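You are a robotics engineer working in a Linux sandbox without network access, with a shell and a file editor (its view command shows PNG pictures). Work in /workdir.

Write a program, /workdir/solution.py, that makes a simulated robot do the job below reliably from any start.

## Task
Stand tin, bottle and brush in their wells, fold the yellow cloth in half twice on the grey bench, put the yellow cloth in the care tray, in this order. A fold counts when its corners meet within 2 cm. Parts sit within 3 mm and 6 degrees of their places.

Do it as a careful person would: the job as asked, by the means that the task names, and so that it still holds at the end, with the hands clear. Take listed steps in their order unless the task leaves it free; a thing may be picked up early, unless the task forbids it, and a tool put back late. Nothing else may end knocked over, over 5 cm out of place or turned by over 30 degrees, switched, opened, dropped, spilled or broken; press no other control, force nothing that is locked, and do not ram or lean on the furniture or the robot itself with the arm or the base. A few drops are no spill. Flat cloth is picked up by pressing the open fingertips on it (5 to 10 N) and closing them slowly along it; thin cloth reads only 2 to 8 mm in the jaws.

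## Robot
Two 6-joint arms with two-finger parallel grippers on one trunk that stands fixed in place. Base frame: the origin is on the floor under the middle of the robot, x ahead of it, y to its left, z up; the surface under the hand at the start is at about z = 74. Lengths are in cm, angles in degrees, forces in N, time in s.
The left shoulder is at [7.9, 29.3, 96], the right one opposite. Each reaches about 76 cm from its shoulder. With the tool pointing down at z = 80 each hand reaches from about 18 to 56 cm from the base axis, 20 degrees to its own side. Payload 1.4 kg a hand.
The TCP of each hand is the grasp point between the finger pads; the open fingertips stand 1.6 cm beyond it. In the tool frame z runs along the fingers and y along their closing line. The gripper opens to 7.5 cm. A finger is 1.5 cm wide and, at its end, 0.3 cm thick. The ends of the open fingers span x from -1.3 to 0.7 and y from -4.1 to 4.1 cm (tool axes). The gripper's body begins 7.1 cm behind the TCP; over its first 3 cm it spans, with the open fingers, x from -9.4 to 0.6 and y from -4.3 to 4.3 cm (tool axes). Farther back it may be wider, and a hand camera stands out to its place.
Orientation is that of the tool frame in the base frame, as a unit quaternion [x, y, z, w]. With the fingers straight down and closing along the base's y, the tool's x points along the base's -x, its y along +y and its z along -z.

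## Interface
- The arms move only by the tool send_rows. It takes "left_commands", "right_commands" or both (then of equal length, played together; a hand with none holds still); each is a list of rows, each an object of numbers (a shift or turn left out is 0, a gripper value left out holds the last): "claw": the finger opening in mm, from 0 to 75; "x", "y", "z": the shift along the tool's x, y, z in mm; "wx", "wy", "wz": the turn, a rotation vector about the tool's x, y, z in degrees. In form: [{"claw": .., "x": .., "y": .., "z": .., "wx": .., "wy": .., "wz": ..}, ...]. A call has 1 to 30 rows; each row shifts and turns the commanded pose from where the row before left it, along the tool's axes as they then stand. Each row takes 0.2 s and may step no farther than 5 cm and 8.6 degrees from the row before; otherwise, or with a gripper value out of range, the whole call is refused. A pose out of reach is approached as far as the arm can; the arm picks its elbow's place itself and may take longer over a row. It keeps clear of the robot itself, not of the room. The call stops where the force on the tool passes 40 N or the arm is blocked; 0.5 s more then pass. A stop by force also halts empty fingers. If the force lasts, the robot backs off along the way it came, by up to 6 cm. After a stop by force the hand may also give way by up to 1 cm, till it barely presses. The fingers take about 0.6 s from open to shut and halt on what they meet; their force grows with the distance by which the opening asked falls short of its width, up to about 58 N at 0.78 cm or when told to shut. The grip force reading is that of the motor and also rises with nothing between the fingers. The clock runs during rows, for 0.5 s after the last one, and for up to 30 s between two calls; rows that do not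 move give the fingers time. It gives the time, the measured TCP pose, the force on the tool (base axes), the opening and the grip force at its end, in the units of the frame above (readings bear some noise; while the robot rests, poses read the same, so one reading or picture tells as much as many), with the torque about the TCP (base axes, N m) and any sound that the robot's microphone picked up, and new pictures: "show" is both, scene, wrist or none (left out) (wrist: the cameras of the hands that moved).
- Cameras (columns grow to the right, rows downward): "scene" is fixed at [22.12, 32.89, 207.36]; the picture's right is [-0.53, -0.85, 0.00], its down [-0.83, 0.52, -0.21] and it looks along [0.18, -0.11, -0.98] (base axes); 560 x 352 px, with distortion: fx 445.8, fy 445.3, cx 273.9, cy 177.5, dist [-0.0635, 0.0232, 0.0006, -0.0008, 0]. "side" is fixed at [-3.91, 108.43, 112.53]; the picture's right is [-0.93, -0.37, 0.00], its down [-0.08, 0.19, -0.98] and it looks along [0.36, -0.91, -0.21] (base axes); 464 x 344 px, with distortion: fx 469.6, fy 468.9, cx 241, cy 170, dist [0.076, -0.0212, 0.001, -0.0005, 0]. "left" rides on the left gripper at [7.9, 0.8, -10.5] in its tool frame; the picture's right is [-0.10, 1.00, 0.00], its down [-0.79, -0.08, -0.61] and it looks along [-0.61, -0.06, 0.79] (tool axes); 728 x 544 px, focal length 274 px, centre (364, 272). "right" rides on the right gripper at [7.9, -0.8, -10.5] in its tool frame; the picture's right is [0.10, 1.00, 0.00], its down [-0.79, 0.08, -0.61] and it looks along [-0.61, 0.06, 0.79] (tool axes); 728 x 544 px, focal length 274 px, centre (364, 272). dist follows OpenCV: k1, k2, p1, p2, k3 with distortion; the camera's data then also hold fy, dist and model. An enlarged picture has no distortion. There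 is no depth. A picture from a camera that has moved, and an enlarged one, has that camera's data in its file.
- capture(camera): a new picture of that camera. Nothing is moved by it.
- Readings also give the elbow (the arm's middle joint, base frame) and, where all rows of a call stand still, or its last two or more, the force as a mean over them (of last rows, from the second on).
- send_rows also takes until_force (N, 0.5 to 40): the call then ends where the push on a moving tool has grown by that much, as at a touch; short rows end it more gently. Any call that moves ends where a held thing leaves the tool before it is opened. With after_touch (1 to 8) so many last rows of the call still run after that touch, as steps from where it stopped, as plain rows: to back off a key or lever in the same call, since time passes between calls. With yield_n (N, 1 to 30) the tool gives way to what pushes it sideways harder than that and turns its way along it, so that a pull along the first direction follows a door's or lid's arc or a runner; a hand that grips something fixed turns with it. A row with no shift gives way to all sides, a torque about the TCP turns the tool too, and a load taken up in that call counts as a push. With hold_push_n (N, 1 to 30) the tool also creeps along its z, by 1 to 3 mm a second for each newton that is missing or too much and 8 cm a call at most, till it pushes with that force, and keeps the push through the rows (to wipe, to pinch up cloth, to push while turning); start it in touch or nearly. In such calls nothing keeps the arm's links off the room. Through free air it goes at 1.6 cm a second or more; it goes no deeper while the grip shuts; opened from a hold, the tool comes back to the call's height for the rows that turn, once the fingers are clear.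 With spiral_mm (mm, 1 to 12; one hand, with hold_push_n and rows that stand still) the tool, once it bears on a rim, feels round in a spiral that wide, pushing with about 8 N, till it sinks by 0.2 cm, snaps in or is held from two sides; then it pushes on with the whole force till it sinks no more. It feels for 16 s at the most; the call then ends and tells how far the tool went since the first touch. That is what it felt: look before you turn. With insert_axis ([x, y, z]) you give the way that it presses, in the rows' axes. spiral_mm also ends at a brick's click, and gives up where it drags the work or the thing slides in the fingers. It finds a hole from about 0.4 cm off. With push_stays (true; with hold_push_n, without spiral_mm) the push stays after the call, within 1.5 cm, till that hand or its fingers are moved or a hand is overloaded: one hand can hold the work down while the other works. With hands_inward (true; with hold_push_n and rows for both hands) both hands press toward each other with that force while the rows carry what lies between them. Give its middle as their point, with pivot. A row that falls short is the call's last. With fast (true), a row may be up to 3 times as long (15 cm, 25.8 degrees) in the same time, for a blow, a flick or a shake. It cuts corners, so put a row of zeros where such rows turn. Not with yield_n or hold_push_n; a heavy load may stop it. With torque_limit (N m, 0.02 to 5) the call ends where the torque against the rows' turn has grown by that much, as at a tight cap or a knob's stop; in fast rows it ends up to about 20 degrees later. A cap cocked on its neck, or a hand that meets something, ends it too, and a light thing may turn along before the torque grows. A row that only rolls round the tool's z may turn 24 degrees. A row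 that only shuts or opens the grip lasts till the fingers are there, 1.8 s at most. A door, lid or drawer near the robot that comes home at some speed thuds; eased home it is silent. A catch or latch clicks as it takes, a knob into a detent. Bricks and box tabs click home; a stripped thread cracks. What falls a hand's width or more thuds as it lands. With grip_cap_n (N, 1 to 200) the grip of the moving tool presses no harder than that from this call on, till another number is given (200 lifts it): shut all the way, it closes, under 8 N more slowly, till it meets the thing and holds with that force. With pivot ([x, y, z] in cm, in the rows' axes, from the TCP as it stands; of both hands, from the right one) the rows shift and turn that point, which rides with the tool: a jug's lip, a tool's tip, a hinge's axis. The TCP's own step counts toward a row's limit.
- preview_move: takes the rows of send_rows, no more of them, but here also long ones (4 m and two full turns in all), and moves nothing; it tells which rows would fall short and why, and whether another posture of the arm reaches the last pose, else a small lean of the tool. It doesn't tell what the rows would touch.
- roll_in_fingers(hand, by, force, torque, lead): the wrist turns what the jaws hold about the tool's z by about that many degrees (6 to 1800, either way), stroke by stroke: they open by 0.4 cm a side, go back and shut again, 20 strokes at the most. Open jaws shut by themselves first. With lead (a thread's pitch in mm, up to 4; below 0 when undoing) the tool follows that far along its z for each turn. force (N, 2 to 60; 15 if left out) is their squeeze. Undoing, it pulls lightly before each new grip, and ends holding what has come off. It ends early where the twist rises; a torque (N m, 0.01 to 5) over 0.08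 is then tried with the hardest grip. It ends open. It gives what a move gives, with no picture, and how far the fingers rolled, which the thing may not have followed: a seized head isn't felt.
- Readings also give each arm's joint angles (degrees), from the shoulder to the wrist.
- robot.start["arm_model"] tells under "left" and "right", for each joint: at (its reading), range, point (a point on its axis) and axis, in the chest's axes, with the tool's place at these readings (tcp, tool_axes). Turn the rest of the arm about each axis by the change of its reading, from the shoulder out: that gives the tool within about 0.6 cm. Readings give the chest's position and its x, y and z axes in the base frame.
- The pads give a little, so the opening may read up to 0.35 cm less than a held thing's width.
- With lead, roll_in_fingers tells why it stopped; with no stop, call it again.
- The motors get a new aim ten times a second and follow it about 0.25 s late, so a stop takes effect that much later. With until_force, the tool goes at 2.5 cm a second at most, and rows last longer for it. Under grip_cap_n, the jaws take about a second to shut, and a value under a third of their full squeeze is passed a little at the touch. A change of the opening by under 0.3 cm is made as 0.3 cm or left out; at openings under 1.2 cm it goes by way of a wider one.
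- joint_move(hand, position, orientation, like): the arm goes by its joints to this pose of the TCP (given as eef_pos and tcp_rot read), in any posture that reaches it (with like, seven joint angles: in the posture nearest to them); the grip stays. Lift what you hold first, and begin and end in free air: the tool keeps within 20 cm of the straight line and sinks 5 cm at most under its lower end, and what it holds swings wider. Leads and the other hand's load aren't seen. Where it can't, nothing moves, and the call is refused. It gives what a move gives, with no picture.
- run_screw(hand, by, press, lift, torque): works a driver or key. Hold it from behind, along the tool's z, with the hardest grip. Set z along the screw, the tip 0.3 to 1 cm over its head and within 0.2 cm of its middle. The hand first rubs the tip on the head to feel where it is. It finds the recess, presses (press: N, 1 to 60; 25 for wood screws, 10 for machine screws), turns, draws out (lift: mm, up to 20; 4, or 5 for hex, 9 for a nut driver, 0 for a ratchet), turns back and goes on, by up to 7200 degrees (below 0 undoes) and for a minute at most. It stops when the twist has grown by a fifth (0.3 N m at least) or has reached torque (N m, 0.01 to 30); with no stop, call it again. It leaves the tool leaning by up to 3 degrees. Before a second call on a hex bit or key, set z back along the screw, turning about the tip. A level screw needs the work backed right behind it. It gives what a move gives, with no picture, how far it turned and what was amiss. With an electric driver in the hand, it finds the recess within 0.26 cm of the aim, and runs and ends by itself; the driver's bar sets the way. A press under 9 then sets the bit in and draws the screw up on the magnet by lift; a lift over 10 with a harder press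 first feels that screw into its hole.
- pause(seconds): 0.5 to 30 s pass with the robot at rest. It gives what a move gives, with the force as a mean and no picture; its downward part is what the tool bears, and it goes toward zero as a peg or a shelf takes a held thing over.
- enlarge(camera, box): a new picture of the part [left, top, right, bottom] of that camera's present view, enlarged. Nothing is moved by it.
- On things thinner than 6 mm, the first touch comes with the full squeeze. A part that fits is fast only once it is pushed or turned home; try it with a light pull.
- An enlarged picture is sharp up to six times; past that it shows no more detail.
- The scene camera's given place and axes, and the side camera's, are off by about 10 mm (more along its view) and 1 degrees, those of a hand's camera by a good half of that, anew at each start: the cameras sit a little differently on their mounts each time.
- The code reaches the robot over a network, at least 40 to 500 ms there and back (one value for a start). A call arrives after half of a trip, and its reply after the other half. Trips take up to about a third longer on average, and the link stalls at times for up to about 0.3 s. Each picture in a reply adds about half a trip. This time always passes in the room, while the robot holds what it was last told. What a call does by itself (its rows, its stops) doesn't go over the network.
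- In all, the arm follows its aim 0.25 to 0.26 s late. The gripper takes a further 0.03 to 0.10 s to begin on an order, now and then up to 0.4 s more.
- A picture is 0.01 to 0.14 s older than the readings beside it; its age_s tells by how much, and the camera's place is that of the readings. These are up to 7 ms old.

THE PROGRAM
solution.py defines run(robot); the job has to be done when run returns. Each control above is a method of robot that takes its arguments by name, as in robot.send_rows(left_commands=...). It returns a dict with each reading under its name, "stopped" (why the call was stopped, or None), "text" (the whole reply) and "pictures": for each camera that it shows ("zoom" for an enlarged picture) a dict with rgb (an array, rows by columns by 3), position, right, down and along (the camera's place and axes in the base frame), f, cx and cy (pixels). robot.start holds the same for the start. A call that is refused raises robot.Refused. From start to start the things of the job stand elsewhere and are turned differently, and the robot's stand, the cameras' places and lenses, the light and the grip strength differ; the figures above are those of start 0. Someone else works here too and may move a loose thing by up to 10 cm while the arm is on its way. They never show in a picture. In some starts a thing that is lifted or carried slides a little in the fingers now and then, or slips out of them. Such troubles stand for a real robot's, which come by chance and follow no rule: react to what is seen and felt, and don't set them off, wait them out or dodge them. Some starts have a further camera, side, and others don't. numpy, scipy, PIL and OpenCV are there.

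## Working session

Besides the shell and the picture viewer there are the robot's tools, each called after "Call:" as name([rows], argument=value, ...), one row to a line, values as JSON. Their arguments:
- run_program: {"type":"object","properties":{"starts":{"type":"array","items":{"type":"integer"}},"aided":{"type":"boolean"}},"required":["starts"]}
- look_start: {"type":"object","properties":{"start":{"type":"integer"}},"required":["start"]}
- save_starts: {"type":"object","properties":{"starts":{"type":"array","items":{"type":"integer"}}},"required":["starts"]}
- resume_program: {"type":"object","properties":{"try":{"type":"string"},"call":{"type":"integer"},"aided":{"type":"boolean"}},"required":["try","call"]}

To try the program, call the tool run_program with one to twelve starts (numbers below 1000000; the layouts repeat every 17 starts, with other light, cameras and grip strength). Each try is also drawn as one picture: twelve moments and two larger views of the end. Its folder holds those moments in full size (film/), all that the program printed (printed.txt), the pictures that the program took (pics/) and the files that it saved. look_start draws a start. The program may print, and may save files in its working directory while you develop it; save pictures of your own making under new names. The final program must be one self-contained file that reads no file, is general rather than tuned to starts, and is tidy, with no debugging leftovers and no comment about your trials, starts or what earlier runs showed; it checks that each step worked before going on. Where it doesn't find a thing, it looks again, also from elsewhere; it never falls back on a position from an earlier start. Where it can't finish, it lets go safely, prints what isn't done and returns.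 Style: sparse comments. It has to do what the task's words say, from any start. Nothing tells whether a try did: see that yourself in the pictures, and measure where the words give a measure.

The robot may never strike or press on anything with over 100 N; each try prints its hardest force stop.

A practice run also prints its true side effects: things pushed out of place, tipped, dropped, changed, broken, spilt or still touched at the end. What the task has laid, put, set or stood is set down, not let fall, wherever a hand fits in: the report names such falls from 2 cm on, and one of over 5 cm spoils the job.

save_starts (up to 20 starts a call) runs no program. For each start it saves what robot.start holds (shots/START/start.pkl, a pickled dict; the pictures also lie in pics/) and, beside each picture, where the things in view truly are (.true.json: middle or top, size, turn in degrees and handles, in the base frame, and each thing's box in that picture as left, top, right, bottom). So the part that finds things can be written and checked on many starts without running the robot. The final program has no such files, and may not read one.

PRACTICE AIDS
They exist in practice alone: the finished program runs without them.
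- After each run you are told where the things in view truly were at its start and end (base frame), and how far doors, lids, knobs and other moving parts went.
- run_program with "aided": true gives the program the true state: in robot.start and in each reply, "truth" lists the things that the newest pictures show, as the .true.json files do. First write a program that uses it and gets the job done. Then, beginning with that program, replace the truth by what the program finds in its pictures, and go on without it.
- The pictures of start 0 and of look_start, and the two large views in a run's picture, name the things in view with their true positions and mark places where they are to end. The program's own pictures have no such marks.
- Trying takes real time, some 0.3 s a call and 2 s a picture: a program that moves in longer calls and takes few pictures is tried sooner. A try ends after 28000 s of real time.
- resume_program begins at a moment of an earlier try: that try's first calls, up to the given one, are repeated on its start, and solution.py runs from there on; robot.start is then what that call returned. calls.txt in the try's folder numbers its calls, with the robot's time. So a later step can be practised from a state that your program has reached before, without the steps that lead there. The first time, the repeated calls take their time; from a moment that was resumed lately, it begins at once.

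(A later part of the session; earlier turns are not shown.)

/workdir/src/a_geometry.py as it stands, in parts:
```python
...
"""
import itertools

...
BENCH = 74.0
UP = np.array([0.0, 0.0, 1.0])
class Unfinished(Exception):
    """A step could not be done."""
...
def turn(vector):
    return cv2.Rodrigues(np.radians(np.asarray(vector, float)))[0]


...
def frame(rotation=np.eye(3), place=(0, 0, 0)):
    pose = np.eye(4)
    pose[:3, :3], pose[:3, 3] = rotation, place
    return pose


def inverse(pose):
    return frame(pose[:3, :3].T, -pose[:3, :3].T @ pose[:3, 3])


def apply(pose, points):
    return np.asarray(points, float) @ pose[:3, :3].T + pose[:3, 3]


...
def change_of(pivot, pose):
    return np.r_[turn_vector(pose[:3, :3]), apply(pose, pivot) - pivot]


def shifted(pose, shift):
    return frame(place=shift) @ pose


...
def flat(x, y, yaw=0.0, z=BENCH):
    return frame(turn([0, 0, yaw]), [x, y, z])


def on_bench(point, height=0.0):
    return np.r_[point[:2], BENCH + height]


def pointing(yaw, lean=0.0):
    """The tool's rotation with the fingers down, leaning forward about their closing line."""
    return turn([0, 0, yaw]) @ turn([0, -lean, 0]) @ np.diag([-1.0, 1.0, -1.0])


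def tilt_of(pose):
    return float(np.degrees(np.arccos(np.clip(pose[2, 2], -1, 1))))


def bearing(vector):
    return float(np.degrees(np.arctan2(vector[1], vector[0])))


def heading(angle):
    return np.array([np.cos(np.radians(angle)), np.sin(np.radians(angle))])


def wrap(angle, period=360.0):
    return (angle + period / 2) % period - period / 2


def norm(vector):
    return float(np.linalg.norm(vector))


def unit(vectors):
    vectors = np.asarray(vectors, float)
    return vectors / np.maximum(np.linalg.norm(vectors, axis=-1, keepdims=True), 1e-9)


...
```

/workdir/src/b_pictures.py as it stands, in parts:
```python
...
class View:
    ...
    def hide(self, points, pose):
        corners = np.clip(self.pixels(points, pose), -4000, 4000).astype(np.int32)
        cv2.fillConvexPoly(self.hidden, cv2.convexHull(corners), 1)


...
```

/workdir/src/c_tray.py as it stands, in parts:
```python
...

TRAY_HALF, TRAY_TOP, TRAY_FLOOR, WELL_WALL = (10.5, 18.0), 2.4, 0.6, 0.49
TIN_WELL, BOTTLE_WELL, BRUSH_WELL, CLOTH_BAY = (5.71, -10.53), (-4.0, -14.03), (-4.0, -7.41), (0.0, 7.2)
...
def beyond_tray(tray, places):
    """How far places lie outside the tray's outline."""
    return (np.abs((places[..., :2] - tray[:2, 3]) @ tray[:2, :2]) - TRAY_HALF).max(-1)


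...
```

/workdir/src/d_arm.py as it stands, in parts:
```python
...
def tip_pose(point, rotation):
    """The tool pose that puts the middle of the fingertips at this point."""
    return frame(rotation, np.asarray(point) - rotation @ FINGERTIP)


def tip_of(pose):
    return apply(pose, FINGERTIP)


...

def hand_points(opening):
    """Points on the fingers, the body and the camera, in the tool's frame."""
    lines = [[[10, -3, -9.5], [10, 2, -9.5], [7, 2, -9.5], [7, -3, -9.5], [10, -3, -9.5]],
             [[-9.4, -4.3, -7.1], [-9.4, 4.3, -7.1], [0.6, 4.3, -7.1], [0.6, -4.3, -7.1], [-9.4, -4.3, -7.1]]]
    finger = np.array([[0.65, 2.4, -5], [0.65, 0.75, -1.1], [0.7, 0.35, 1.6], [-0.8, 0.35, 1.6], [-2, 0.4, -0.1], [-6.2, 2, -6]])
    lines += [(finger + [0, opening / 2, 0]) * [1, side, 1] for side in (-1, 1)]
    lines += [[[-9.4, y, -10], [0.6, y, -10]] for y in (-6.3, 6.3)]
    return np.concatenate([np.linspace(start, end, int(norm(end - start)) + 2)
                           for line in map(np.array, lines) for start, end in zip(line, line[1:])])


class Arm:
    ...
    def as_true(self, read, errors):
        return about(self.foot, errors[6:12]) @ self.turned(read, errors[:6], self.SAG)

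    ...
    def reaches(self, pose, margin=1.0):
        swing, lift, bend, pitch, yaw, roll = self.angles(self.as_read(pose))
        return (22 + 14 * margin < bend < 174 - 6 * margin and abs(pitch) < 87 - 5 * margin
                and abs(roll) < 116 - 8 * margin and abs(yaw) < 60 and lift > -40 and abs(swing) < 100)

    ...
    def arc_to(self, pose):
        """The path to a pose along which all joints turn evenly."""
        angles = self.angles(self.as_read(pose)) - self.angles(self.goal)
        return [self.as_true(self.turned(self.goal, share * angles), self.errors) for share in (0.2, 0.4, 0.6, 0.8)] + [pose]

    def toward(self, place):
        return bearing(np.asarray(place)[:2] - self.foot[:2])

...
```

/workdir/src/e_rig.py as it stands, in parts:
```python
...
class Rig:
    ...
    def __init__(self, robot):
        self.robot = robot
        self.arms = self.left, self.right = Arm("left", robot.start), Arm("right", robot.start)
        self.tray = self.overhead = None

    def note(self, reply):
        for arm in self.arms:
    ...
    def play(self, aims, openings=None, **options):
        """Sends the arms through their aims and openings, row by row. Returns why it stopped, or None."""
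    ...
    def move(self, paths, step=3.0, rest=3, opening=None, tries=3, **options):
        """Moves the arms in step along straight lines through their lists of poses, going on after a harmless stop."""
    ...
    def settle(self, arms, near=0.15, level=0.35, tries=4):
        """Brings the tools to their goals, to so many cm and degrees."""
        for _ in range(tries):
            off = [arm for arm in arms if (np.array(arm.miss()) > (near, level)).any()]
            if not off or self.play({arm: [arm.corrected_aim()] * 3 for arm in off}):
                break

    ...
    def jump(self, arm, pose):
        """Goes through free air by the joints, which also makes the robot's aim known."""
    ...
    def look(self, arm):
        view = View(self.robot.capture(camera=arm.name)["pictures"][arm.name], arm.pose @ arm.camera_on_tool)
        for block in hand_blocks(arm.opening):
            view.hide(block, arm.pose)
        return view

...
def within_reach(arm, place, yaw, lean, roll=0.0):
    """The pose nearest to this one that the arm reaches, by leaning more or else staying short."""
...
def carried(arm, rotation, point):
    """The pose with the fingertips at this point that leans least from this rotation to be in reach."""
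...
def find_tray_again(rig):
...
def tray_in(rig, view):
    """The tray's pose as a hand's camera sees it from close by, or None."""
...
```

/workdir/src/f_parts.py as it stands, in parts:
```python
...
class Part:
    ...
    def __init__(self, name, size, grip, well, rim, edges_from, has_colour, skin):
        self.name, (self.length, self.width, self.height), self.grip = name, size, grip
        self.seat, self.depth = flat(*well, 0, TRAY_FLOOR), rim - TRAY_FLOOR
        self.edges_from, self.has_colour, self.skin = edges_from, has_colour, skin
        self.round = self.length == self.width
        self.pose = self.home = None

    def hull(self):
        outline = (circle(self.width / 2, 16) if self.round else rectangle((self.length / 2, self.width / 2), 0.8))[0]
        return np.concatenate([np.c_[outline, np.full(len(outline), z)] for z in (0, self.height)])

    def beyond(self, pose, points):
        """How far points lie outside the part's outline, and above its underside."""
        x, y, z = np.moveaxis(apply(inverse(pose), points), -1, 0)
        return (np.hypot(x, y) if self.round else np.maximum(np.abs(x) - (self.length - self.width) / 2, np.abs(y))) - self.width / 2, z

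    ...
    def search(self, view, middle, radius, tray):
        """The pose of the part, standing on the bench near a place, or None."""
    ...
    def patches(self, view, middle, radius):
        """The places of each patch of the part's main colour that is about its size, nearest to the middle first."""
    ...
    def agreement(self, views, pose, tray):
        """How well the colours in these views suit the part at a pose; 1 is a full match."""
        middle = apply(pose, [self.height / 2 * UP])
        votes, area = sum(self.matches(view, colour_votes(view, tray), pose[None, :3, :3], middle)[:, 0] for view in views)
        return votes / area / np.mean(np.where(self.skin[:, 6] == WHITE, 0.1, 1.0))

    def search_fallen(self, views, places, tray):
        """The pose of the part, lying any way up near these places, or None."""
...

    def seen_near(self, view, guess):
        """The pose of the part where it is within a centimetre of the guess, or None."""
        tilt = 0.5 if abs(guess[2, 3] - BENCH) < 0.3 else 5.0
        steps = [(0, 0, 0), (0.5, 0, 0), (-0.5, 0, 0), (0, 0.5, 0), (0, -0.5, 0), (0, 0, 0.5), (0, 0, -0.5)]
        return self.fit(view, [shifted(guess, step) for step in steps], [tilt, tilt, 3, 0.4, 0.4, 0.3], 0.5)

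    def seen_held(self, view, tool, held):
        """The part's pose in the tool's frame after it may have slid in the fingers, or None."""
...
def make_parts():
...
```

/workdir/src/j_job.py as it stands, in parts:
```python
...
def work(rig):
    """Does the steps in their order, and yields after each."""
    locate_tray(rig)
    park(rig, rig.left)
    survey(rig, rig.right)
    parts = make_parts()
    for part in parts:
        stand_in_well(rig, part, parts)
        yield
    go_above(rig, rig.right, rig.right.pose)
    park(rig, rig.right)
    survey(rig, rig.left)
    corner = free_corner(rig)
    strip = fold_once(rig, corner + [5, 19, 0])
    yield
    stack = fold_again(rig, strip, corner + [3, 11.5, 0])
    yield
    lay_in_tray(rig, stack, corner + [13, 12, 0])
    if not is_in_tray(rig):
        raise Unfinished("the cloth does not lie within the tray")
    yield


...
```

```bash
cd /workdir; mkdir -p bak/src_s && cp src/*.py bak/src_s/
cat > src/g_handling.py <<'E'
# ---------------------------------------------------------------- finding and holding the parts

SAFE_HEIGHT, CARRY_HEIGHT, SPARE_OPENING, GRIP_FORCE = 10.0, 4.2, 1.9, 40
ROBOT_FRONT, FALLEN = 13.5, 20
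LOOKOUTS = [(-20, 0), (-20, 16), (-18, -15), (-6, -8), (-6, 10), (-26, 6), (4, -18)]


def room(rig, points, part):
    """The least distance from these points to the bench, the robot, the tray and the other parts."""
    beyond, (_, y, height) = beyond_tray(rig.tray, points), apply(inverse(rig.tray), points).T
    wall = np.minimum(np.abs(beyond + 0.4), np.maximum(beyond, np.abs(y - DIVIDER))) - 0.4
    gaps = [height + 0.4 - TRAY_FLOOR * (beyond < 0), points[:, 0] - ROBOT_FRONT, np.maximum(wall, height - TRAY_TOP)]
    for other in rig.parts:
        outside, z = other.beyond(rig.tray @ other.seat, points)
        gaps.append(np.maximum(np.abs(outside - 0.35) - WELL_WALL / 2, z - other.depth))
        if other is not part and other.pose is not None:
            outside, z = other.beyond(other.pose, points)
            gaps.append(np.maximum(outside, np.abs(z - other.height / 2) - other.height / 2))
    return np.min(gaps)


def raised(arm, pose, height):
    """The pose with the fingertips at this height, leaning outward as far as the arm needs."""
    return carried(arm, pose[:3, :3], on_bench(tip_of(pose), height))


def rise_clear(rig, arm):
    if tip_of(arm.pose)[2] < BENCH + SAFE_HEIGHT - 1:
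        rig.move({arm: [raised(arm, arm.pose, SAFE_HEIGHT)]}, step=2.0)


def go_above(rig, arm, pose, opening=None):
    """Brings an empty hand above a pose, by a way that passes over everything on the bench."""
    rise_clear(rig, arm)
    change = change_of(arm.pose[:3, 3], pose @ inverse(arm.pose))
    if norm(change[:3]) > 40 or norm(change[3:]) > 22 or not arm.sure:
        rig.jump(arm, raised(arm, pose, SAFE_HEIGHT + 5))
    rig.move({arm: [raised(arm, pose, SAFE_HEIGHT)]}, opening=opening)


def holds(arm, width):
    return abs(arm.opening - width + 0.1) < 0.5


def in_well(part, pose, tray):
    """The pose that a part would have in its well, turned no more than is needed."""
    well = tray @ part.seat
    yaw = bearing((inverse(well) @ pose)[:3, 0])
    return well @ flat(0, 0, yaw if part.round else 180 * round(yaw / 180), 0)


def is_seated(part, pose, tray):
    outline = part.hull()[:len(part.hull()) // 2]
    off = apply(inverse(in_well(part, pose, tray)) @ pose, outline) - outline
    return off[:, 2].max() < 0.6 * part.depth and off[:, 2].mean() < 0.3 and np.hypot(*off[:, :2].T).max() < 0.5


def hide_others(rig, view, part):
    for other in rig.parts:
        if other is not part and other.pose is not None:
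            view.hide(1.05 * other.hull(), other.pose)
    return view


def tray_behind(rig, view, part, pose):
    """The tray's pose from what the parts leave in sight of it, or None."""
    view.hide(1.05 * part.hull(), pose)
    return tray_in(rig, hide_others(rig, view, part))


def seen_on_tray(rig, view, part, guesses):
    """The pose of a part that stands in or by its well, measured against the tray. Or None."""
    pose = part.seen_near(view, *guesses)
    tray = None if pose is None else tray_behind(rig, view, part, pose)
    return pose if tray is None else rig.tray @ inverse(tray) @ pose


def inspect(rig, part, place):
    """The pose of a part that lies any way up near a place, from two views. Or None."""
    arm, views = rig.right, []
    place = on_bench([max(place[0], 29), place[1]], SAFE_HEIGHT + 1.5)
    for side in (-40, 40):
        go_above(rig, arm, within_reach(arm, place, arm.toward(place) + side, 20), 7.4)
        views.append(hide_others(rig, rig.look(arm), part))
        pose = part.search(views[-1], place, 15, rig.tray)
        if pose is not None:
            return pose
    for patch in [patch for view in views for patch in part.patches(view, place, 15)[:2]]:
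        pose = part.search_fallen(views, patch, rig.tray)
        if pose is not None and tilt_of(pose) < FALLEN:
            seat = in_well(part, pose, rig.tray)
            seen = seen_on_tray(rig, views[-1], part, [pose, seat] if norm((seat - pose)[:3, 3]) < 2 else [pose])
            pose = pose if seen is None else seen
        if pose is not None:
            return pose
    return None


def find_part(rig, part):
    """Looks for a part where it was lost, then from other places, and at last at whatever has its colour."""
    arm, leads = rig.right, []
    if part.lost_at is not None:
        part.pose = inspect(rig, part, part.lost_at)
    for x, y in LOOKOUTS:
        if part.pose is None:
            place = rig.tray[:3, 3] + [x, y, 20]
            place[0] = max(place[0], 29)
            rise_clear(rig, arm)
            rig.jump(arm, within_reach(arm, place, arm.toward(place) / 2, 5))
            view = rig.look(arm)
            for other in rig.parts:
                if other.pose is None:
                    other.pose = other.search(view, place, 30, rig.tray)
            leads += [patch.mean(0) for patch in part.patches(hide_others(rig, view, part), place, 25)[:2]]
    while leads and part.pose is None:
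        part.pose = inspect(rig, part, leads[0])
        leads = [lead for lead in leads if norm(lead - leads[0]) > 6]
    if part.pose is None:
        raise Unfinished("the %s was not found" % part.name)


# ---------------------------------------------------------------- righting a part that has fallen

def grips_on(rig, part):
    """The grips on a fallen part that are in reach, each as its cost, the tool's pose, the part's width and the opening."""
    arm, (_, across, axis), middle = rig.right, part.pose[:3, :3].T, apply(part.pose, part.grip * UP)
    level = unit(np.cross(UP if tilt_of(part.pose) < 135 else np.r_[heading(arm.toward(middle)), 0], axis))
    lines = ([(turn(angle * axis) @ level, part.width) for angle in range(0, 360, 20)] if part.round
             else [(side * line, width) for side in (-1, 1) for line, width in ((across, part.width), (axis, part.height))])
    for (line, width), lean in itertools.product(lines, np.arange(-45, 46, 7.5)):
        down, options = turn(-lean * line) @ unit(line[2] * line - UP), []
        for depth, spare in itertools.product((0.6, 0.1, -0.4), (SPARE_OPENING, 1.0)):
            pose = tip_pose(middle + depth * down, np.c_[np.cross(line, down), line, down])
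            gap = room(rig, apply(pose, hand_points(width + spare)), part) if abs(line[2]) < 0.65 else -1
            if gap > 0:
                options.append((abs(lean) / 60 + abs(line[2]) - depth - spare - 3 * min(gap, 1), pose, width, width + spare))
        if options and all(arm.reaches(shifted(options[0][1], shift), 0.4) for shift in (0 * UP, -4 * down, 3 * UP)):
            yield from options


def ways_to_rest(rig, part):
    """Poses on the bench, each with its cost, from which a fallen part ends upright or else easier to right."""
    axis, tipping = part.pose[:3, 2], np.degrees(np.arctan2(part.width, part.height))
    side = np.r_[heading(rig.right.toward(part.pose[:3, 3])), 0] if part.round else part.pose[:3, 1]
    ends = ([(0, axis, tipping), (20, UP, 0)] if tilt_of(part.pose) < 135
            else [(0, side, 90 - tipping), (0, -side, 90 - tipping)])
    for cost, up, tipping in ends:
        up = up if up is axis else unit(up - (up @ axis) * axis)
        for short in np.unique(tipping * np.array([0, 0.2, 0.4, 0.6])):
            angle = max(np.degrees(np.arccos(min(up[2], 1))) - short, 0)
            rest = frame(turn(angle * unit(np.cross(up, UP))) @ part.pose[:3, :3])
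            middle, lowest = apply(rest, part.height / 2 * UP), apply(rest, part.hull())[:, 2].min()
            yield cost + 4 * short / max(tipping, 1), shifted(rest, on_bench(-middle, -lowest))


def righting_plan(rig, part):
    """The grip, the part's width, the opening, and the tool's pose at which to let the part go."""
    arm, options, tried = rig.right, [], []
    for (cost, grip, width, opening), (extra, rest) in itertools.product(grips_on(rig, part), list(ways_to_rest(rig, part))):
        hand = rest @ inverse(part.pose) @ grip
        gap = apply(hand, hand_points(width + 1.2))[:, 2].min() - BENCH
        if gap > 0 and hand[2, 2] < -0.4:
            options.append((cost + extra - 2 * min(gap, 1), grip, width, opening, hand, rest))
    homes = [other.home[:2, 3] for other in sorted(rig.parts, key=lambda other: other is not part) if other.home is not None]
    for _, grip, width, opening, hand, rest in sorted(options, key=lambda option: option[0]):
        if any(np.allclose(hand[:3, :3], rotation) for rotation in tried):
            continue
        tried.append(hand[:3, :3])
        for home, yaw in itertools.product(homes, sorted(range(-180, 180, 20), key=abs)):
            change = flat(*home, yaw, 0)
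            facing = abs(wrap(bearing((change @ rest)[:3, 2]) - arm.toward(home)))
            place, points = change @ hand, np.r_[apply(hand, hand_points(width + 1.2)), apply(rest, part.hull())]
            if ((tilt_of(rest) < 60 or facing > LYING) and room(rig, apply(change, points) + UP, part) > 1.3
                    and arm.reaches(place, 0.5) and arm.reaches(shifted(place, 4 * UP), 0.5)):
                return grip, width, opening, place
    raise Unfinished("the fallen %s cannot be righted" % part.name)


LYING = 150


def set_upright(rig, part):
    """Picks a fallen part up, turns it over in the air, and sets it down on a free place."""
    arm, (grip, width, opening, place) = rig.right, righting_plan(rig, part)
    pose, back = part.pose, frame(place=-4 * UP)
    points = np.r_[hand_points(width), apply(inverse(grip) @ pose, part.hull())]

    def aloft(tool):
        tool = shifted(tool, (BENCH + CARRY_HEIGHT - apply(tool, points)[:, 2].min()) * UP)
        return max((shifted(tool, z * UP) for z in np.arange(0, 5, 0.5)), key=lambda tool: min(room(rig, apply(tool, points), part), 1.3))

    part.lose(pose)
    go_above(rig, arm, grip @ back, opening)
    rig.move({arm: [grip @ back]}, step=1.5)
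    if part.agreement([rig.look(arm)], pose, rig.tray) < 0.25:
        return
    rig.move({arm: [grip]}, step=0.8)
    rig.settle([arm], tries=2)
    rig.grip([arm], [0] * 7, grip_cap_n=GRIP_FORCE)
    for path in (lambda: [aloft(grip)], lambda: [aloft(tool) for tool in arm.arc_to(aloft(place))], lambda: [shifted(place, 0.8 * UP)]):
        if holds(arm, width):
            rig.move({arm: path()}, step=1.5, rest=2, tries=1)
    if holds(arm, width):
        rig.settle([arm], tries=2)
        rig.move({arm: [shifted(place, -0.1 * UP)]}, step=0.4)
    part.lose(arm.pose @ inverse(grip) @ pose)
    rig.grip([arm], [width + 0.4, width + 0.8, width + 1.2, width + 1.2])
    rig.move({arm: [arm.as_true(arm.goal, arm.errors) @ back]}, step=0.7)


# ---------------------------------------------------------------- standing the parts in their wells

def lean_at_well(rig, part):
    """The least lean with which the hand reaches the part's well."""
    well = rig.tray @ part.seat
    yaw = rig.right.toward(well[:3, 3])
    if not part.round:
        yaw += wrap(bearing(well[:3, 0]) - yaw, 180)
    for lean in range(5, 41, 5):
        poses = [tip_pose(well[:3, 3] + (part.grip + height) * UP, pointing(yaw, lean)) for height in (-0.5, 5)]
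        if all(map(rig.right.reaches, poses)):
            return lean
    raise Unfinished("the %s's well is out of reach" % part.name)


def grip_pose(rig, part):
    """The grip that leaves most room, is square to the part and suits its well best."""
    arm, middle = rig.right, apply(part.pose, part.grip * UP)
    lean, natural = lean_at_well(rig, part), arm.toward(middle)
    yaws = natural + np.arange(-90, 91, 10) if part.round else bearing(part.pose[:3, 0]) + np.array([0, 180])
    tilt, options = np.degrees(np.cross(UP, part.pose[:3, 2])), []
    for yaw, extra in itertools.product(yaws, (0, 5, 10, 20, -10, -20, -30)):
        pose = tip_pose(middle, turn(tilt) @ pointing(yaw, lean + extra))
        if arm.reaches(pose) and arm.reaches(shifted(pose, 5 * UP), 0.3):
            cost = abs(wrap(yaw - natural)) / 100 + (extra / 10 if extra >= 0 else 1 - extra / 30) + 2 * abs(pose[2, 1])
            gap = room(rig, apply(pose, hand_points(part.width + SPARE_OPENING)), part)
            options.append((cost - 4 * min(gap, 1.2), pose))
    if not options:
        raise Unfinished("the %s is out of reach" % part.name)
    return min(options, key=lambda option: option[0])[1]


def pick_up(rig, part):
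    """Grips the part where it stands. Returns its pose in the tool's frame, or None if it must be tried anew."""
    arm, grip = rig.right, grip_pose(rig, part)
    go_above(rig, arm, grip)
    for height in (part.height - part.grip + 1.3, 0):
        rig.move({arm: [shifted(grip, height * UP)]}, step=1.5, opening=part.width + SPARE_OPENING)
        rig.settle([arm])
        view, before = rig.look(arm), part.pose
        part.pose = part.seen_near(view, before)
        if part.pose is None:
            part.pose = part.search(view, before[:3, 3], 15, rig.tray)
        if part.pose is None and part.agreement([view], before, rig.tray) > 0.55:
            part.pose = before
        if part.pose is None:
            part.lose(before)
        if part.pose is None or norm(part.pose[:3, 3] - before[:3, 3]) > 1.5:
            return None
        spin = 0 if part.round else wrap(bearing(part.pose[:3, 0]) - bearing(before[:3, 0]), 180)
        grip = tip_pose(apply(part.pose, part.grip * UP), turn([0, 0, spin]) @ grip[:3, :3])
    if norm(tip_of(arm.pose) - tip_of(grip)) > 0.3:
        rig.move({arm: [grip]})
        rig.settle([arm])
    rig.grip([arm], [0] * 7, grip_cap_n=GRIP_FORCE)
    if not holds(arm, part.width):
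        part.lose(part.pose)
        return None
    held = inverse(arm.pose) @ part.pose
    seen = part.seen_held(rig.look(arm), arm.pose, held)
    return shifted(held, [0, -held[1, 3], 0]) if seen is None else seen


def upright_at(rig, part, held, place, fixed):
    """The pose in which the hand can best stand the held part at a place, or None. A fixed brush keeps its line."""
    arm, options = rig.right, []
    for yaw in range(0, 360, 180 if fixed and not part.round else 10):
        pose = place @ flat(0, 0, yaw, 0)
        hand = pose @ inverse(held)
        if apply(hand, [10, 0, -9.5])[2] > BENCH + 3 and all(arm.reaches(shifted(hand, z * UP), 0.5) for z in (-0.5, 4)):
            options.append((abs(wrap(bearing(hand[:3, 1]) - 90 - arm.toward(place[:3, 3]))), pose))
    return min(options, key=lambda option: option[0])[1] if options else None


def carry(rig, part, held, goals):
    """Lifts the held part and takes it low over these poses. Returns whether it is still held."""
    arm = rig.right

    def lift_needed():
        return BENCH + CARRY_HEIGHT - apply(arm.pose @ held, part.hull())[:, 2].min()

    for attempt in range(3):
        if lift_needed() > 0.7 and holds(arm, part.width):
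            rig.move({arm: [raised(arm, arm.pose, tip_of(arm.pose)[2] - BENCH + lift_needed())]}, step=1.5, rest=2, tries=1)
    for pose in goals:
        if not holds(arm, part.width) or lift_needed() > 1.2:
            return False
        rig.move({arm: [shifted(pose, (BENCH + CARRY_HEIGHT - pose[2, 3]) * UP) @ inverse(held)]}, step=2.0, rest=2, tries=1)
        rig.settle([arm], 0.4, 1.5, 2)
    return holds(arm, part.width)


def lower_into_well(rig, part, held):
    """Sets the held part down in its well. Returns its pose in the tool's frame, and whether it went in."""
    arm, tray = rig.right, rig.tray

    def measured():
        nonlocal held, tray
        view = rig.look(arm)
        seen = part.seen_held(view, arm.pose, held)
        held = held if seen is None else seen
        tray = tray_behind(rig, view, part, arm.pose @ held)
        return tray is not None and holds(arm, part.width)

    def from_seat(height):
        return shifted(in_well(part, arm.pose @ held, tray), height * UP) @ inverse(held)

    def aligned():
        for attempt in range(5):
            if not measured():
                return False
            miss = change_of((arm.pose @ held)[:3, 3], from_seat(part.depth + 0.5) @ inverse(arm.pose))
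            if norm(miss[3:5]) > 2.5 and not carry(rig, part, held, [from_seat(0) @ held]):
                return False
            if attempt == 4 or attempt and norm(miss[3:5]) < 0.1 and norm(miss[:3]) < 2:
                return True
            rig.move({arm: [from_seat(part.depth + (0.5 if attempt else 0.8))]}, step=1.0)
            rig.settle([arm], 0.08)

    def on_rim():
        return measured() and not is_seated(part, arm.pose @ held, tray)

    for _ in range(3):
        if not aligned():
            break
        rig.move({arm: [from_seat(-0.3)]}, step=0.4)
        if not on_rim():
            return held, True
        rig.play({arm: [arm.aim] * 5}, hold_push_n=8, spiral_mm=5, insert_axis=(-UP @ arm.aim[:3, :3]).tolist())
        rig.jump(arm, arm.pose)
        if not on_rim():
            return held, True
    return held, False


def put_back(rig, part, held):
    """Stands the held part where it was first found. Returns its pose in the tool's frame."""
    arm, home = rig.right, upright_at(rig, part, held, part.home, False)
    if home is not None and carry(rig, part, held, [home]):
        seen = part.seen_held(rig.look(arm), arm.pose, held)
        held = held if seen is None else seen
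        rig.move({arm: [shifted(home, -0.2 * UP) @ inverse(held)]}, step=0.8)
    elif holds(arm, part.width):
        rig.move({arm: [shifted(arm.pose, -CARRY_HEIGHT * UP)]}, step=0.5, until_force=6)
    return held


def try_to_seat(rig, part):
    """Takes the part to its well once, and notes where it is afterwards."""
    arm, held = rig.right, pick_up(rig, part)
    if held is None:
        rig.grip([arm], [part.width + SPARE_OPENING] * 2)
        return
    goal, down = upright_at(rig, part, held, rig.tray @ part.seat, True), False
    if goal is not None:
        # The brush comes in lengthwise, past the bottle.
        direct = part.round or beyond_tray(rig.tray, part.pose[:3, 3]) < 0
        if carry(rig, part, held, [goal] if direct else [shifted(goal, -13 * rig.tray[:3, 0]), goal]):
            held, down = lower_into_well(rig, part, held)
    lost_tray = goal is not None and holds(arm, part.width) and not down
    if holds(arm, part.width) and not down:
        held = put_back(rig, part, held)
    place = arm.pose @ held
    part.lose(place)
    rig.grip([arm], [part.width + 1.2] * 3)
    rig.move({arm: [raised(arm, arm.pose, tip_of(arm.pose)[2] - BENCH + part.height - part.grip + 3)]}, step=1.0)
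    view = rig.look(arm)
    if down:
        part.pose = seen_on_tray(rig, view, part, [in_well(part, place, rig.tray)])
    else:
        part.pose = part.search(view, place[:3, 3], 15, rig.tray)
    if lost_tray:
        rise_clear(rig, arm)
        find_tray_again(rig)


def stand_in_well(rig, part):
    for attempt in range(12):
        if part.pose is None:
            find_part(rig, part)
        if is_seated(part, part.pose, rig.tray):
            return
        for other in rig.parts:
            if other.home is None and other.pose is not None:
                other.home = flat(*other.pose[:2, 3], bearing(other.pose[:3, 0]))
        if tilt_of(part.pose) > FALLEN:
            set_upright(rig, part)
        else:
            try_to_seat(rig, part)
    raise Unfinished("the %s could not be stood in its well" % part.name)


E
python3 - <<'E'
import re
def sub(f,a,b,n=1):
    s=open(f).read(); assert a in s,(f,a); open(f,'w').write(s.replace(a,b) if n==0 else s.replace(a,b,n))
sub('src/f_parts.py','''        self.pose = self.home = None
''','''        self.pose = self.home = self.lost_at = None

    def lose(self, pose):
        self.pose, self.lost_at = None, apply(pose, self.height / 2 * UP)
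''')
sub('src/f_parts.py','''    def seen_near(self, view, guess):
        """The pose of the part where it is within a centimetre of the guess, or None."""
        tilt = 0.5 if abs(guess[2, 3] - BENCH) < 0.3 else 5.0''','''    def seen_near(self, view, *guesses):
        """The pose of the part where it is within a centimetre of a guess, or None."""
        tilt = 0.5 if abs(guesses[0][2, 3] - BENCH) < 0.3 and tilt_of(guesses[0]) < 2 else 5.0''')
sub('src/f_parts.py','[shifted(guess, step) for step in steps]','[shifted(guess, step) for guess in guesses for step in steps]')
sub('src/c_tray.py','TRAY_HALF, TRAY_TOP, TRAY_FLOOR, WELL_WALL = (10.5, 18.0), 2.4, 0.6, 0.49','TRAY_HALF, TRAY_TOP, TRAY_FLOOR, WELL_WALL, DIVIDER = (10.5, 18.0), 2.4, 0.6, 0.49, -3.3')
sub('src/d_arm.py','def hand_points(opening):','@functools.lru_cache(None)\ndef hand_points(opening):')
sub('src/a_geometry.py','import itertools','import functools\nimport itertools')
sub('src/e_rig.py','        self.tray = self.overhead = None\n','        self.tray = self.overhead = None\n        self.parts = make_parts()\n')
sub('src/j_job.py','''    parts = make_parts()
    for part in parts:
        stand_in_well(rig, part, parts)
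        yield
    go_above(rig, rig.right, rig.right.pose)
''','''    for part in rig.parts:
        stand_in_well(rig, part)
        yield
    rise_clear(rig, rig.right)
''')
E
grep -n "sure" src/*.py; cat dev/f2.py; cat dev/w1.py dev/nop.py dev/k2.py dev/k3.py dev/ksum.sh; ls shots | head -30
```

```text
src/d_arm.py:83:    def restart(self, read, sure=True):
src/d_arm.py:85:        self.aim, self.goal, self.lead, self.sure = read, read, np.zeros(6), sure
src/g_handling.py:36:    if norm(change[:3]) > 40 or norm(change[3:]) > 22 or not arm.sure:
src/g_handling.py:72:    """The pose of a part that stands in or by its well, measured against the tray. Or None."""
src/g_handling.py:307:    def measured():
src/g_handling.py:320:            if not measured():
src/g_handling.py:331:        return measured() and not is_seated(part, arm.pose @ held, tray)
src/h_cloth.py:87:    def measures(self, length, width, within):
src/i_folding.py:108:            if sheet.measures(length, width, within):
src/i_folding.py:138:            if sheet.length > 20 and sheet.measures(sheet.width, sheet.length, 6):
import sys; sys.path.insert(0,'/workdir/dev')
from f1 import *
P=make_parts()
def true_pose(x,p):
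    t=x['truth'][NAMES[p.name]]; c=centre(x,p); return flat(c[0],c[1],t['yaw']+90,c[2]-p.height/2)
for d in sorted(glob.glob('runs/028_*')+glob.glob('runs/045_*'))[int(sys.argv[1])::2]:
    S=shots(d); out=[]
    for p in P:
        ks=[k for k,x in enumerate(S) if k>1 and x['opening']>4.2 and abs(x['opening']-5.45)>0.2 and not x['truth'][NAMES[p.name]].get('tilt')]
        def good(k):
            x=S[k]; q=apply(inverse(x['cam']),centre(x,p)); u=q[:2]/q[2]
            return 12<norm(q)<30 and abs(u[0])<1.1 and -0.8<u[1]<-0.1
        ks=[k for k in ks if good(k)]
        if not ks: continue
        k=ks[-1]; c=centre(S[k],p); same=[j for j in ks if norm(centre(S[j],p)-c)<0.2]
        j=max(same,key=lambda j:norm(S[j]['cam'][:3,3]-S[k]['cam'][:3,3])); V=[]
        for x in (S[k],S[j]):
            v=view_of(x); V.append(v)
            for o in P:
                if o is not p: v.hide(1.05*o.hull(),true_pose(x,o))
        pa=p.patches(V[0],c,16); a='%s ag%.2f b%d n%d'%(p.name[:2],p.agreement(V[:1],true_pose(S[k],p)),norm(S[j]['cam'][:3,3]-S[k]['cam'][:3,3]),len(pa))
        for q in pa[:2]:
            r=p.search_fallen(V,q,x['tray'])
            a+=' [%.0f'%norm((q.mean(0)-c)[:2])+(' --]' if r is None else ' %.2f d%.1f t%d]'%(p.agreement(V,r),norm(apply(r,p.height/2*UP)-c),np.degrees(np.arccos(r[2,2]))))
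        out.append(a)
    print(d[5:],' | '.join(out),flush=True)
NAMES = dict(tin='green wax tin', bottle='leather cream bottle', brush='wooden polishing brush')
SHOTS = []; RIG = []
def true_part(rig, p):
    t = rig.robot.truth[NAMES[p.name]]; c = apply(TW(rig), t['centre'])
    return flat(c[0], c[1], t['yaw'] + 90 + bearing(TW(rig)[:3, 0]), c[2] - p.height / 2), t.get('tilt')
def true_tray(rig):
    t = rig.robot.truth['care tray']; return TW(rig) @ flat(*t['top'][:2], t['yaw'] + 90) @ flat(0, -7.2, 0, 0)
_look = Rig.look
def _look2(rig, arm):
    view = _look(rig, arm); T = TW(rig)
    SHOTS.append(dict(n=rig.robot.n, tag=arm.name, cam=view.pose, tool=arm.pose, read=arm.read, opening=arm.opening, tray=rig.tray, TW=T, truth=dict(rig.robot.truth)))
    _pk.dump(SHOTS, open('shots.pkl', 'wb')); return view
Rig.look = _look2
def traced(name, show=lambda *a: ''):
    f = globals()[name]
    def g(*a, **k):
        r = f(*a, **k); LOG(name.upper(), show(r, *a)); return r
    globals()[name] = g
def _err(rig, p, pose):
    g, tilt = true_part(rig, p); return None if pose is None else (pose[:3, 3] - g[:3, 3]).round(2)
def _well(r, rig, view, p, pose, parts):
    g, tilt = true_part(rig, p); tr = (inverse(true_tray(rig) @ p.seat) @ g)[:3, 3]
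    if r is None: return '%s MISSING tray true %s tilt %s' % (p.name, tr, tilt)
    m = inverse(r @ p.seat) @ pose; return '%s seen %s tilt %.1f true %s tilt %s err %s seated %s' % (p.name, m[:3, 3], np.degrees(np.arccos(m[2, 2])), tr, tilt, m[:3, 3] - tr, is_seated(p, pose, r))
traced('tray_behind', _well)
_sh = Part.seen_held
def _sh2(p, view, tool, held):
    r = _sh(p, view, tool, held)
    if r is None: LOG('HELD MISSING', p.name)
    elif norm((r - held)[:3, 3]) > 0.5: LOG('SLID', p.name, (r - held)[:3, 3])
    return r
Part.seen_held = _sh2
traced('put_back', lambda r, rig, p, *a: p.name)
traced('spot', lambda r, rig, v, p, *a: '%s %s' % (p.name, _err(rig, p, r)))
traced('pick_up', lambda r, rig, p, *a: '%s %s w %.2f' % (p.name, None if r is None else _err(rig, p, rig.right.pose @ r), rig.right.opening))
traced('carry', lambda r, rig, p, *a: '%s %s' % (p.name, r))
traced('lower_into_well', lambda r, rig, p, *a: '%s %s' % (p.name, r[1]))
KEYS = [(28.5, 45.5), (37, 31), (38.0, 37.8), (37, 33), (37.5, 35.1), (38, 27), (34, 36), (37, 25), (33, 30), (34.3, 29.8), (38, 41), (40, 28), (24.7, 28.8), (33, 44), (32, 34), (34, 38), (42, 27)]
def layout(robot):
    c = np.array([t for t in robot.start['truth'] if t['name'] == 'yellow cloth'][0]['own_corners'][0][:2])
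    return int(np.argmin(np.linalg.norm(np.array(KEYS) - c, axis=1)))
RIG = []
def r1(a): return np.round(np.asarray(a, float), 1).ravel().tolist()
def TC(shot=None):
    rig = RIG[0]; C = true_corners(rig)
    if shot: zoom(rig, shot if shot in rig.robot.start['pictures'] else 'scene', C.mean(0) * [1, 1, 0] + [0, 0, max(C[:, 2].mean(), 77)], 18); C = true_corners(rig)
    if not hasattr(rig, 'o'): rig.o = np.argsort([(bearing(c - C.mean(0)) - 90) % 360 for c in C])
    return C[rig.o]
def rel(C, ref, way): return r1(np.array([(C - ref) @ way, (C - ref) @ np.cross(UP, way), C[..., 2] - BENCH]).T)
def wrapf(name, after=None, before=None):
    f = globals()[name]
    def g(*a, **k):
        b = before(*a) if before else None
        r = f(*a, **k)
        try:
            if after: LOG(name.upper(), after(r, b, *a))
        except Exception as e: LOG('wrapper', name, repr(e))
        return r
    globals()[name] = g
def mx(C): return 'max %.1f' % max(norm(a - b) for a in C for b in C)
def _cc(r, b, view, guess, *a):
    if r is None: return 'None'
    C = TC(); RIG[0].B = C[[3, 2]]; d = np.linalg.norm((C - r)[:, :2], axis=1); return [(int(i), r1((r - C[i])[:2]), r1(C[i, 2] - BENCH)) for i in np.argsort(d)[:2] if d[i] < 3]
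wrapf('cloth_corner', _cc)
wrapf('find_edge', lambda r, b, rig, g, o, *a: r1((r - rig.tray[:3, 3] - [-24.5, 73.5, 0]) @ o))
wrapf('find_cloth', lambda r, b, rig, *a: (r1((r.middle - TC().mean(0))[:2]), r1([r.length, r.width, bearing(r.far)])))
wrapf('take_corners', lambda r, b, rig, c, *a: (r is not None, rig.left.opening, rig.right.opening, [rel(C, tip_of(a.pose), AHEAD) for a, C in zip(rig.arms, TC('side'))]))
def g1(C): return r1(C[0] - C[3]), r1(C[1] - C[2])
wrapf('lay_in_two', lambda r, b, rig, *a: (r is not None, g1(TC('side'))))
def sdir(C): return 'dir %.0f' % bearing(C[1] + C[2] - C[0] - C[3])
def peek(rig, arm):
    if PEEK: rig.robot.enlarge(camera=arm.name, box=[224, 90, 504, 300])
PEEK = True
def stack(way=None, shot=None):
    C = TC(shot); return 'RB', r1(C[2] - C[1]), 'LB', r1(C[3] - C[1]), 'LT', r1(C[0] - C[1]), mx(C)
def holder(): return min(RIG[0].arms, key=lambda a: norm(tip_of(a.pose) - TC().mean(0)))
def layers(C): return 'L', r1(C[0] - C[3]), 'R', r1(C[1] - C[2])
def stack(way=None, shot=None):
    C = TC(shot); return 'LT', r1(C[0] - C[3]), 'RT', r1(C[1] - C[3]), 'RB', r1(C[2] - C[3]), mx(C)
def note(tag):
    rig = RIG[0]
    if not hasattr(rig, 'second'): return
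    C = TC('side'); tip = tip_of(rig.left.pose)
    far = np.r_[heading(ASKEW), 0]; D = C - tip
    M = np.array([far, np.cross(UP, far), UP])
    if tag in ('SHUT', 'HANG'): LOG(tag, rig.left.opening, rig.right.opening, 'T', r1(M @ D[1]), 'B', r1(M @ D[2]), 'low T-B', r1(M @ (C[0] - C[3])))
    else: LOG(tag, stack())
def top(rig, middle, tag, arm=None):
    arm = arm or rig.left; view = rig.look(arm)
    u = view.pixels(np.array([middle]))[0]; u = np.clip(u, [160, 120], [568, 424]).astype(int)
    rig.robot.enlarge(camera=arm.name, box=[int(u[0] - 160), int(u[1] - 120), int(u[0] + 160), int(u[1] + 120)]); LOG(tag, stack())
wrapf('turn_strip', lambda r, b, rig, *a: (layers(TC('side')), 'dir', round(bearing(TC()[3] - TC()[2])), r1(TC()[2, :2])), lambda rig, *a: setattr(rig, 'second', 1))
wrapf('turn_stack', lambda r, b, rig, *a: stack(None, 'side'))

wrapf('fold_again', lambda r, b, rig, *a: (top(rig, r.middle, 'TOP'), stack(), round(bearing(r.far)), r1([r.length, r.width])))
wrapf('pat', lambda r, b, rig, *a: g1(TC()))
def _tip(r, b, rig, arm, *a):
    peek(rig, arm); return r, arm.opening, stack(None, 'side')
wrapf('take_tip', _tip)
def _sheet(r, b, rig, arm, middle, length, width, *a):
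    if length < 25 or hasattr(rig, 'second'): return r1([r.length, r.width])
    C = TC(); right = unit((C[2] - C[3]) * [1, 1, 0]); far = np.cross(UP, right); u, w = (r.outline - C[3]) @ right, (r.outline - C[3]) @ far
    LOG('STRIP far', r1([np.median(w[(abs(u - a) < 1) & (w > 8)]) for a in (4, 15, 26)]), 'near', r1([np.median(w[(abs(u - a) < 1) & (w < 8)]) for a in (8, 15, 22)]), 'Bdrag', r1((C[[3, 2]] - rig.B)[:, 0]))
wrapf('see_sheet', _sheet)
wrapf('is_in_tray', lambda r, b, rig: (top(rig, TC().mean(0) - [7, -7, 0], 'TRAYTOP', rig.right), bool(r), stack(LEFT), 'at', r1(apply(inverse(rig.tray), TC().mean(0)))))
_locate = locate_tray
def locate_tray(rig):
    _locate(rig); RIG.append(rig); TW(rig); TC(); rig.k = layout(rig.robot); rig.tray0 = true_tray(rig)
    if 'VARY' in globals(): v = VARY(rig.k); globals().update(v); LOG('V', *['%s=%s' % i for i in v.items()])
def part_report(rig):
    out = []
    for p in make_parts():
        g, tilt = true_part(rig, p); m = inverse(true_tray(rig) @ p.seat) @ g
        out.append((p.name, r1(m[:3, 3]), tilt) + (() if p.round else (round(wrap(bearing(m[:3, 0]), 180)),)))
    return out, 'tray', r1((true_tray(rig) - rig.tray0)[:2, 3])
_run = run
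def print(*a): LOG('PRINT', *a)
@guarded
def run(robot):
    robot = Spy(robot); _run(robot)
    rig = RIG[0]; zoom(rig, 'scene', rig.tray[:3, 3], 28); LOG('END', part_report(rig), stack(LEFT))

def stand_in_well(*a): pass
_sc = steer_cloth
def steer_cloth(rig, sheet, middle, angle):
    a0 = bearing(np.subtract(*TC()[:2])); _sc(rig, sheet, middle, angle); C = TC('side')
    LOG('TURNED', round(angle), 'got', round(wrap(bearing(C[0] - C[1]) - a0)), r1([norm(C[k] - C[k - 1]) for k in range(4)]), r1((C.mean(0) - middle)[:2]))
_sq = square_cloth
def square_cloth(rig, *a):
    r = _sq(rig, *a); del rig.o; TC(); return r
_ft = fold_turned
def fold_turned(rig, middle, place, length, width):
    save_state(rig, 'turned', args=(middle, place, length, width)); st = _ft(rig, middle, place, length, width); save_state(rig, 'four', stack=st.__dict__); return st
def VARY(k):
    i = [0, 1, 2, 3, 4, 5, 6, 7, 9, 12, 14, 16].index(k)
    return dict(END_INSET=(5.4, 7.5, 9.7)[i % 3], STROKES=((0, 2.5), (2.5,))[i // 3 % 2])
#!/bin/bash
for d in $(ls -d runs/$1_start* | sort -t t -k3 -n); do echo "== ${d#*start} $(grep '^V ' $d/dbg.txt | sed 's/END_//g')"; grep -E "^(${2:-LAY_IN_TWO|OPENED|LAY_IN_FOUR|TAKE_TIP|IS_IN}|UNF|PRINT Not.*[a-z]\)\.)|Error" $d/dbg.txt | sed -E 's/[][(),{}:]//g; s/ True//; s/LAY_IN_//; s/IS_IN_//; s/TAKE_//' | tr -d "'" | cut -c1-150; done
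0
1
10
11
12
13
14
15
16
2
3
4
5
6
7
8
9
```

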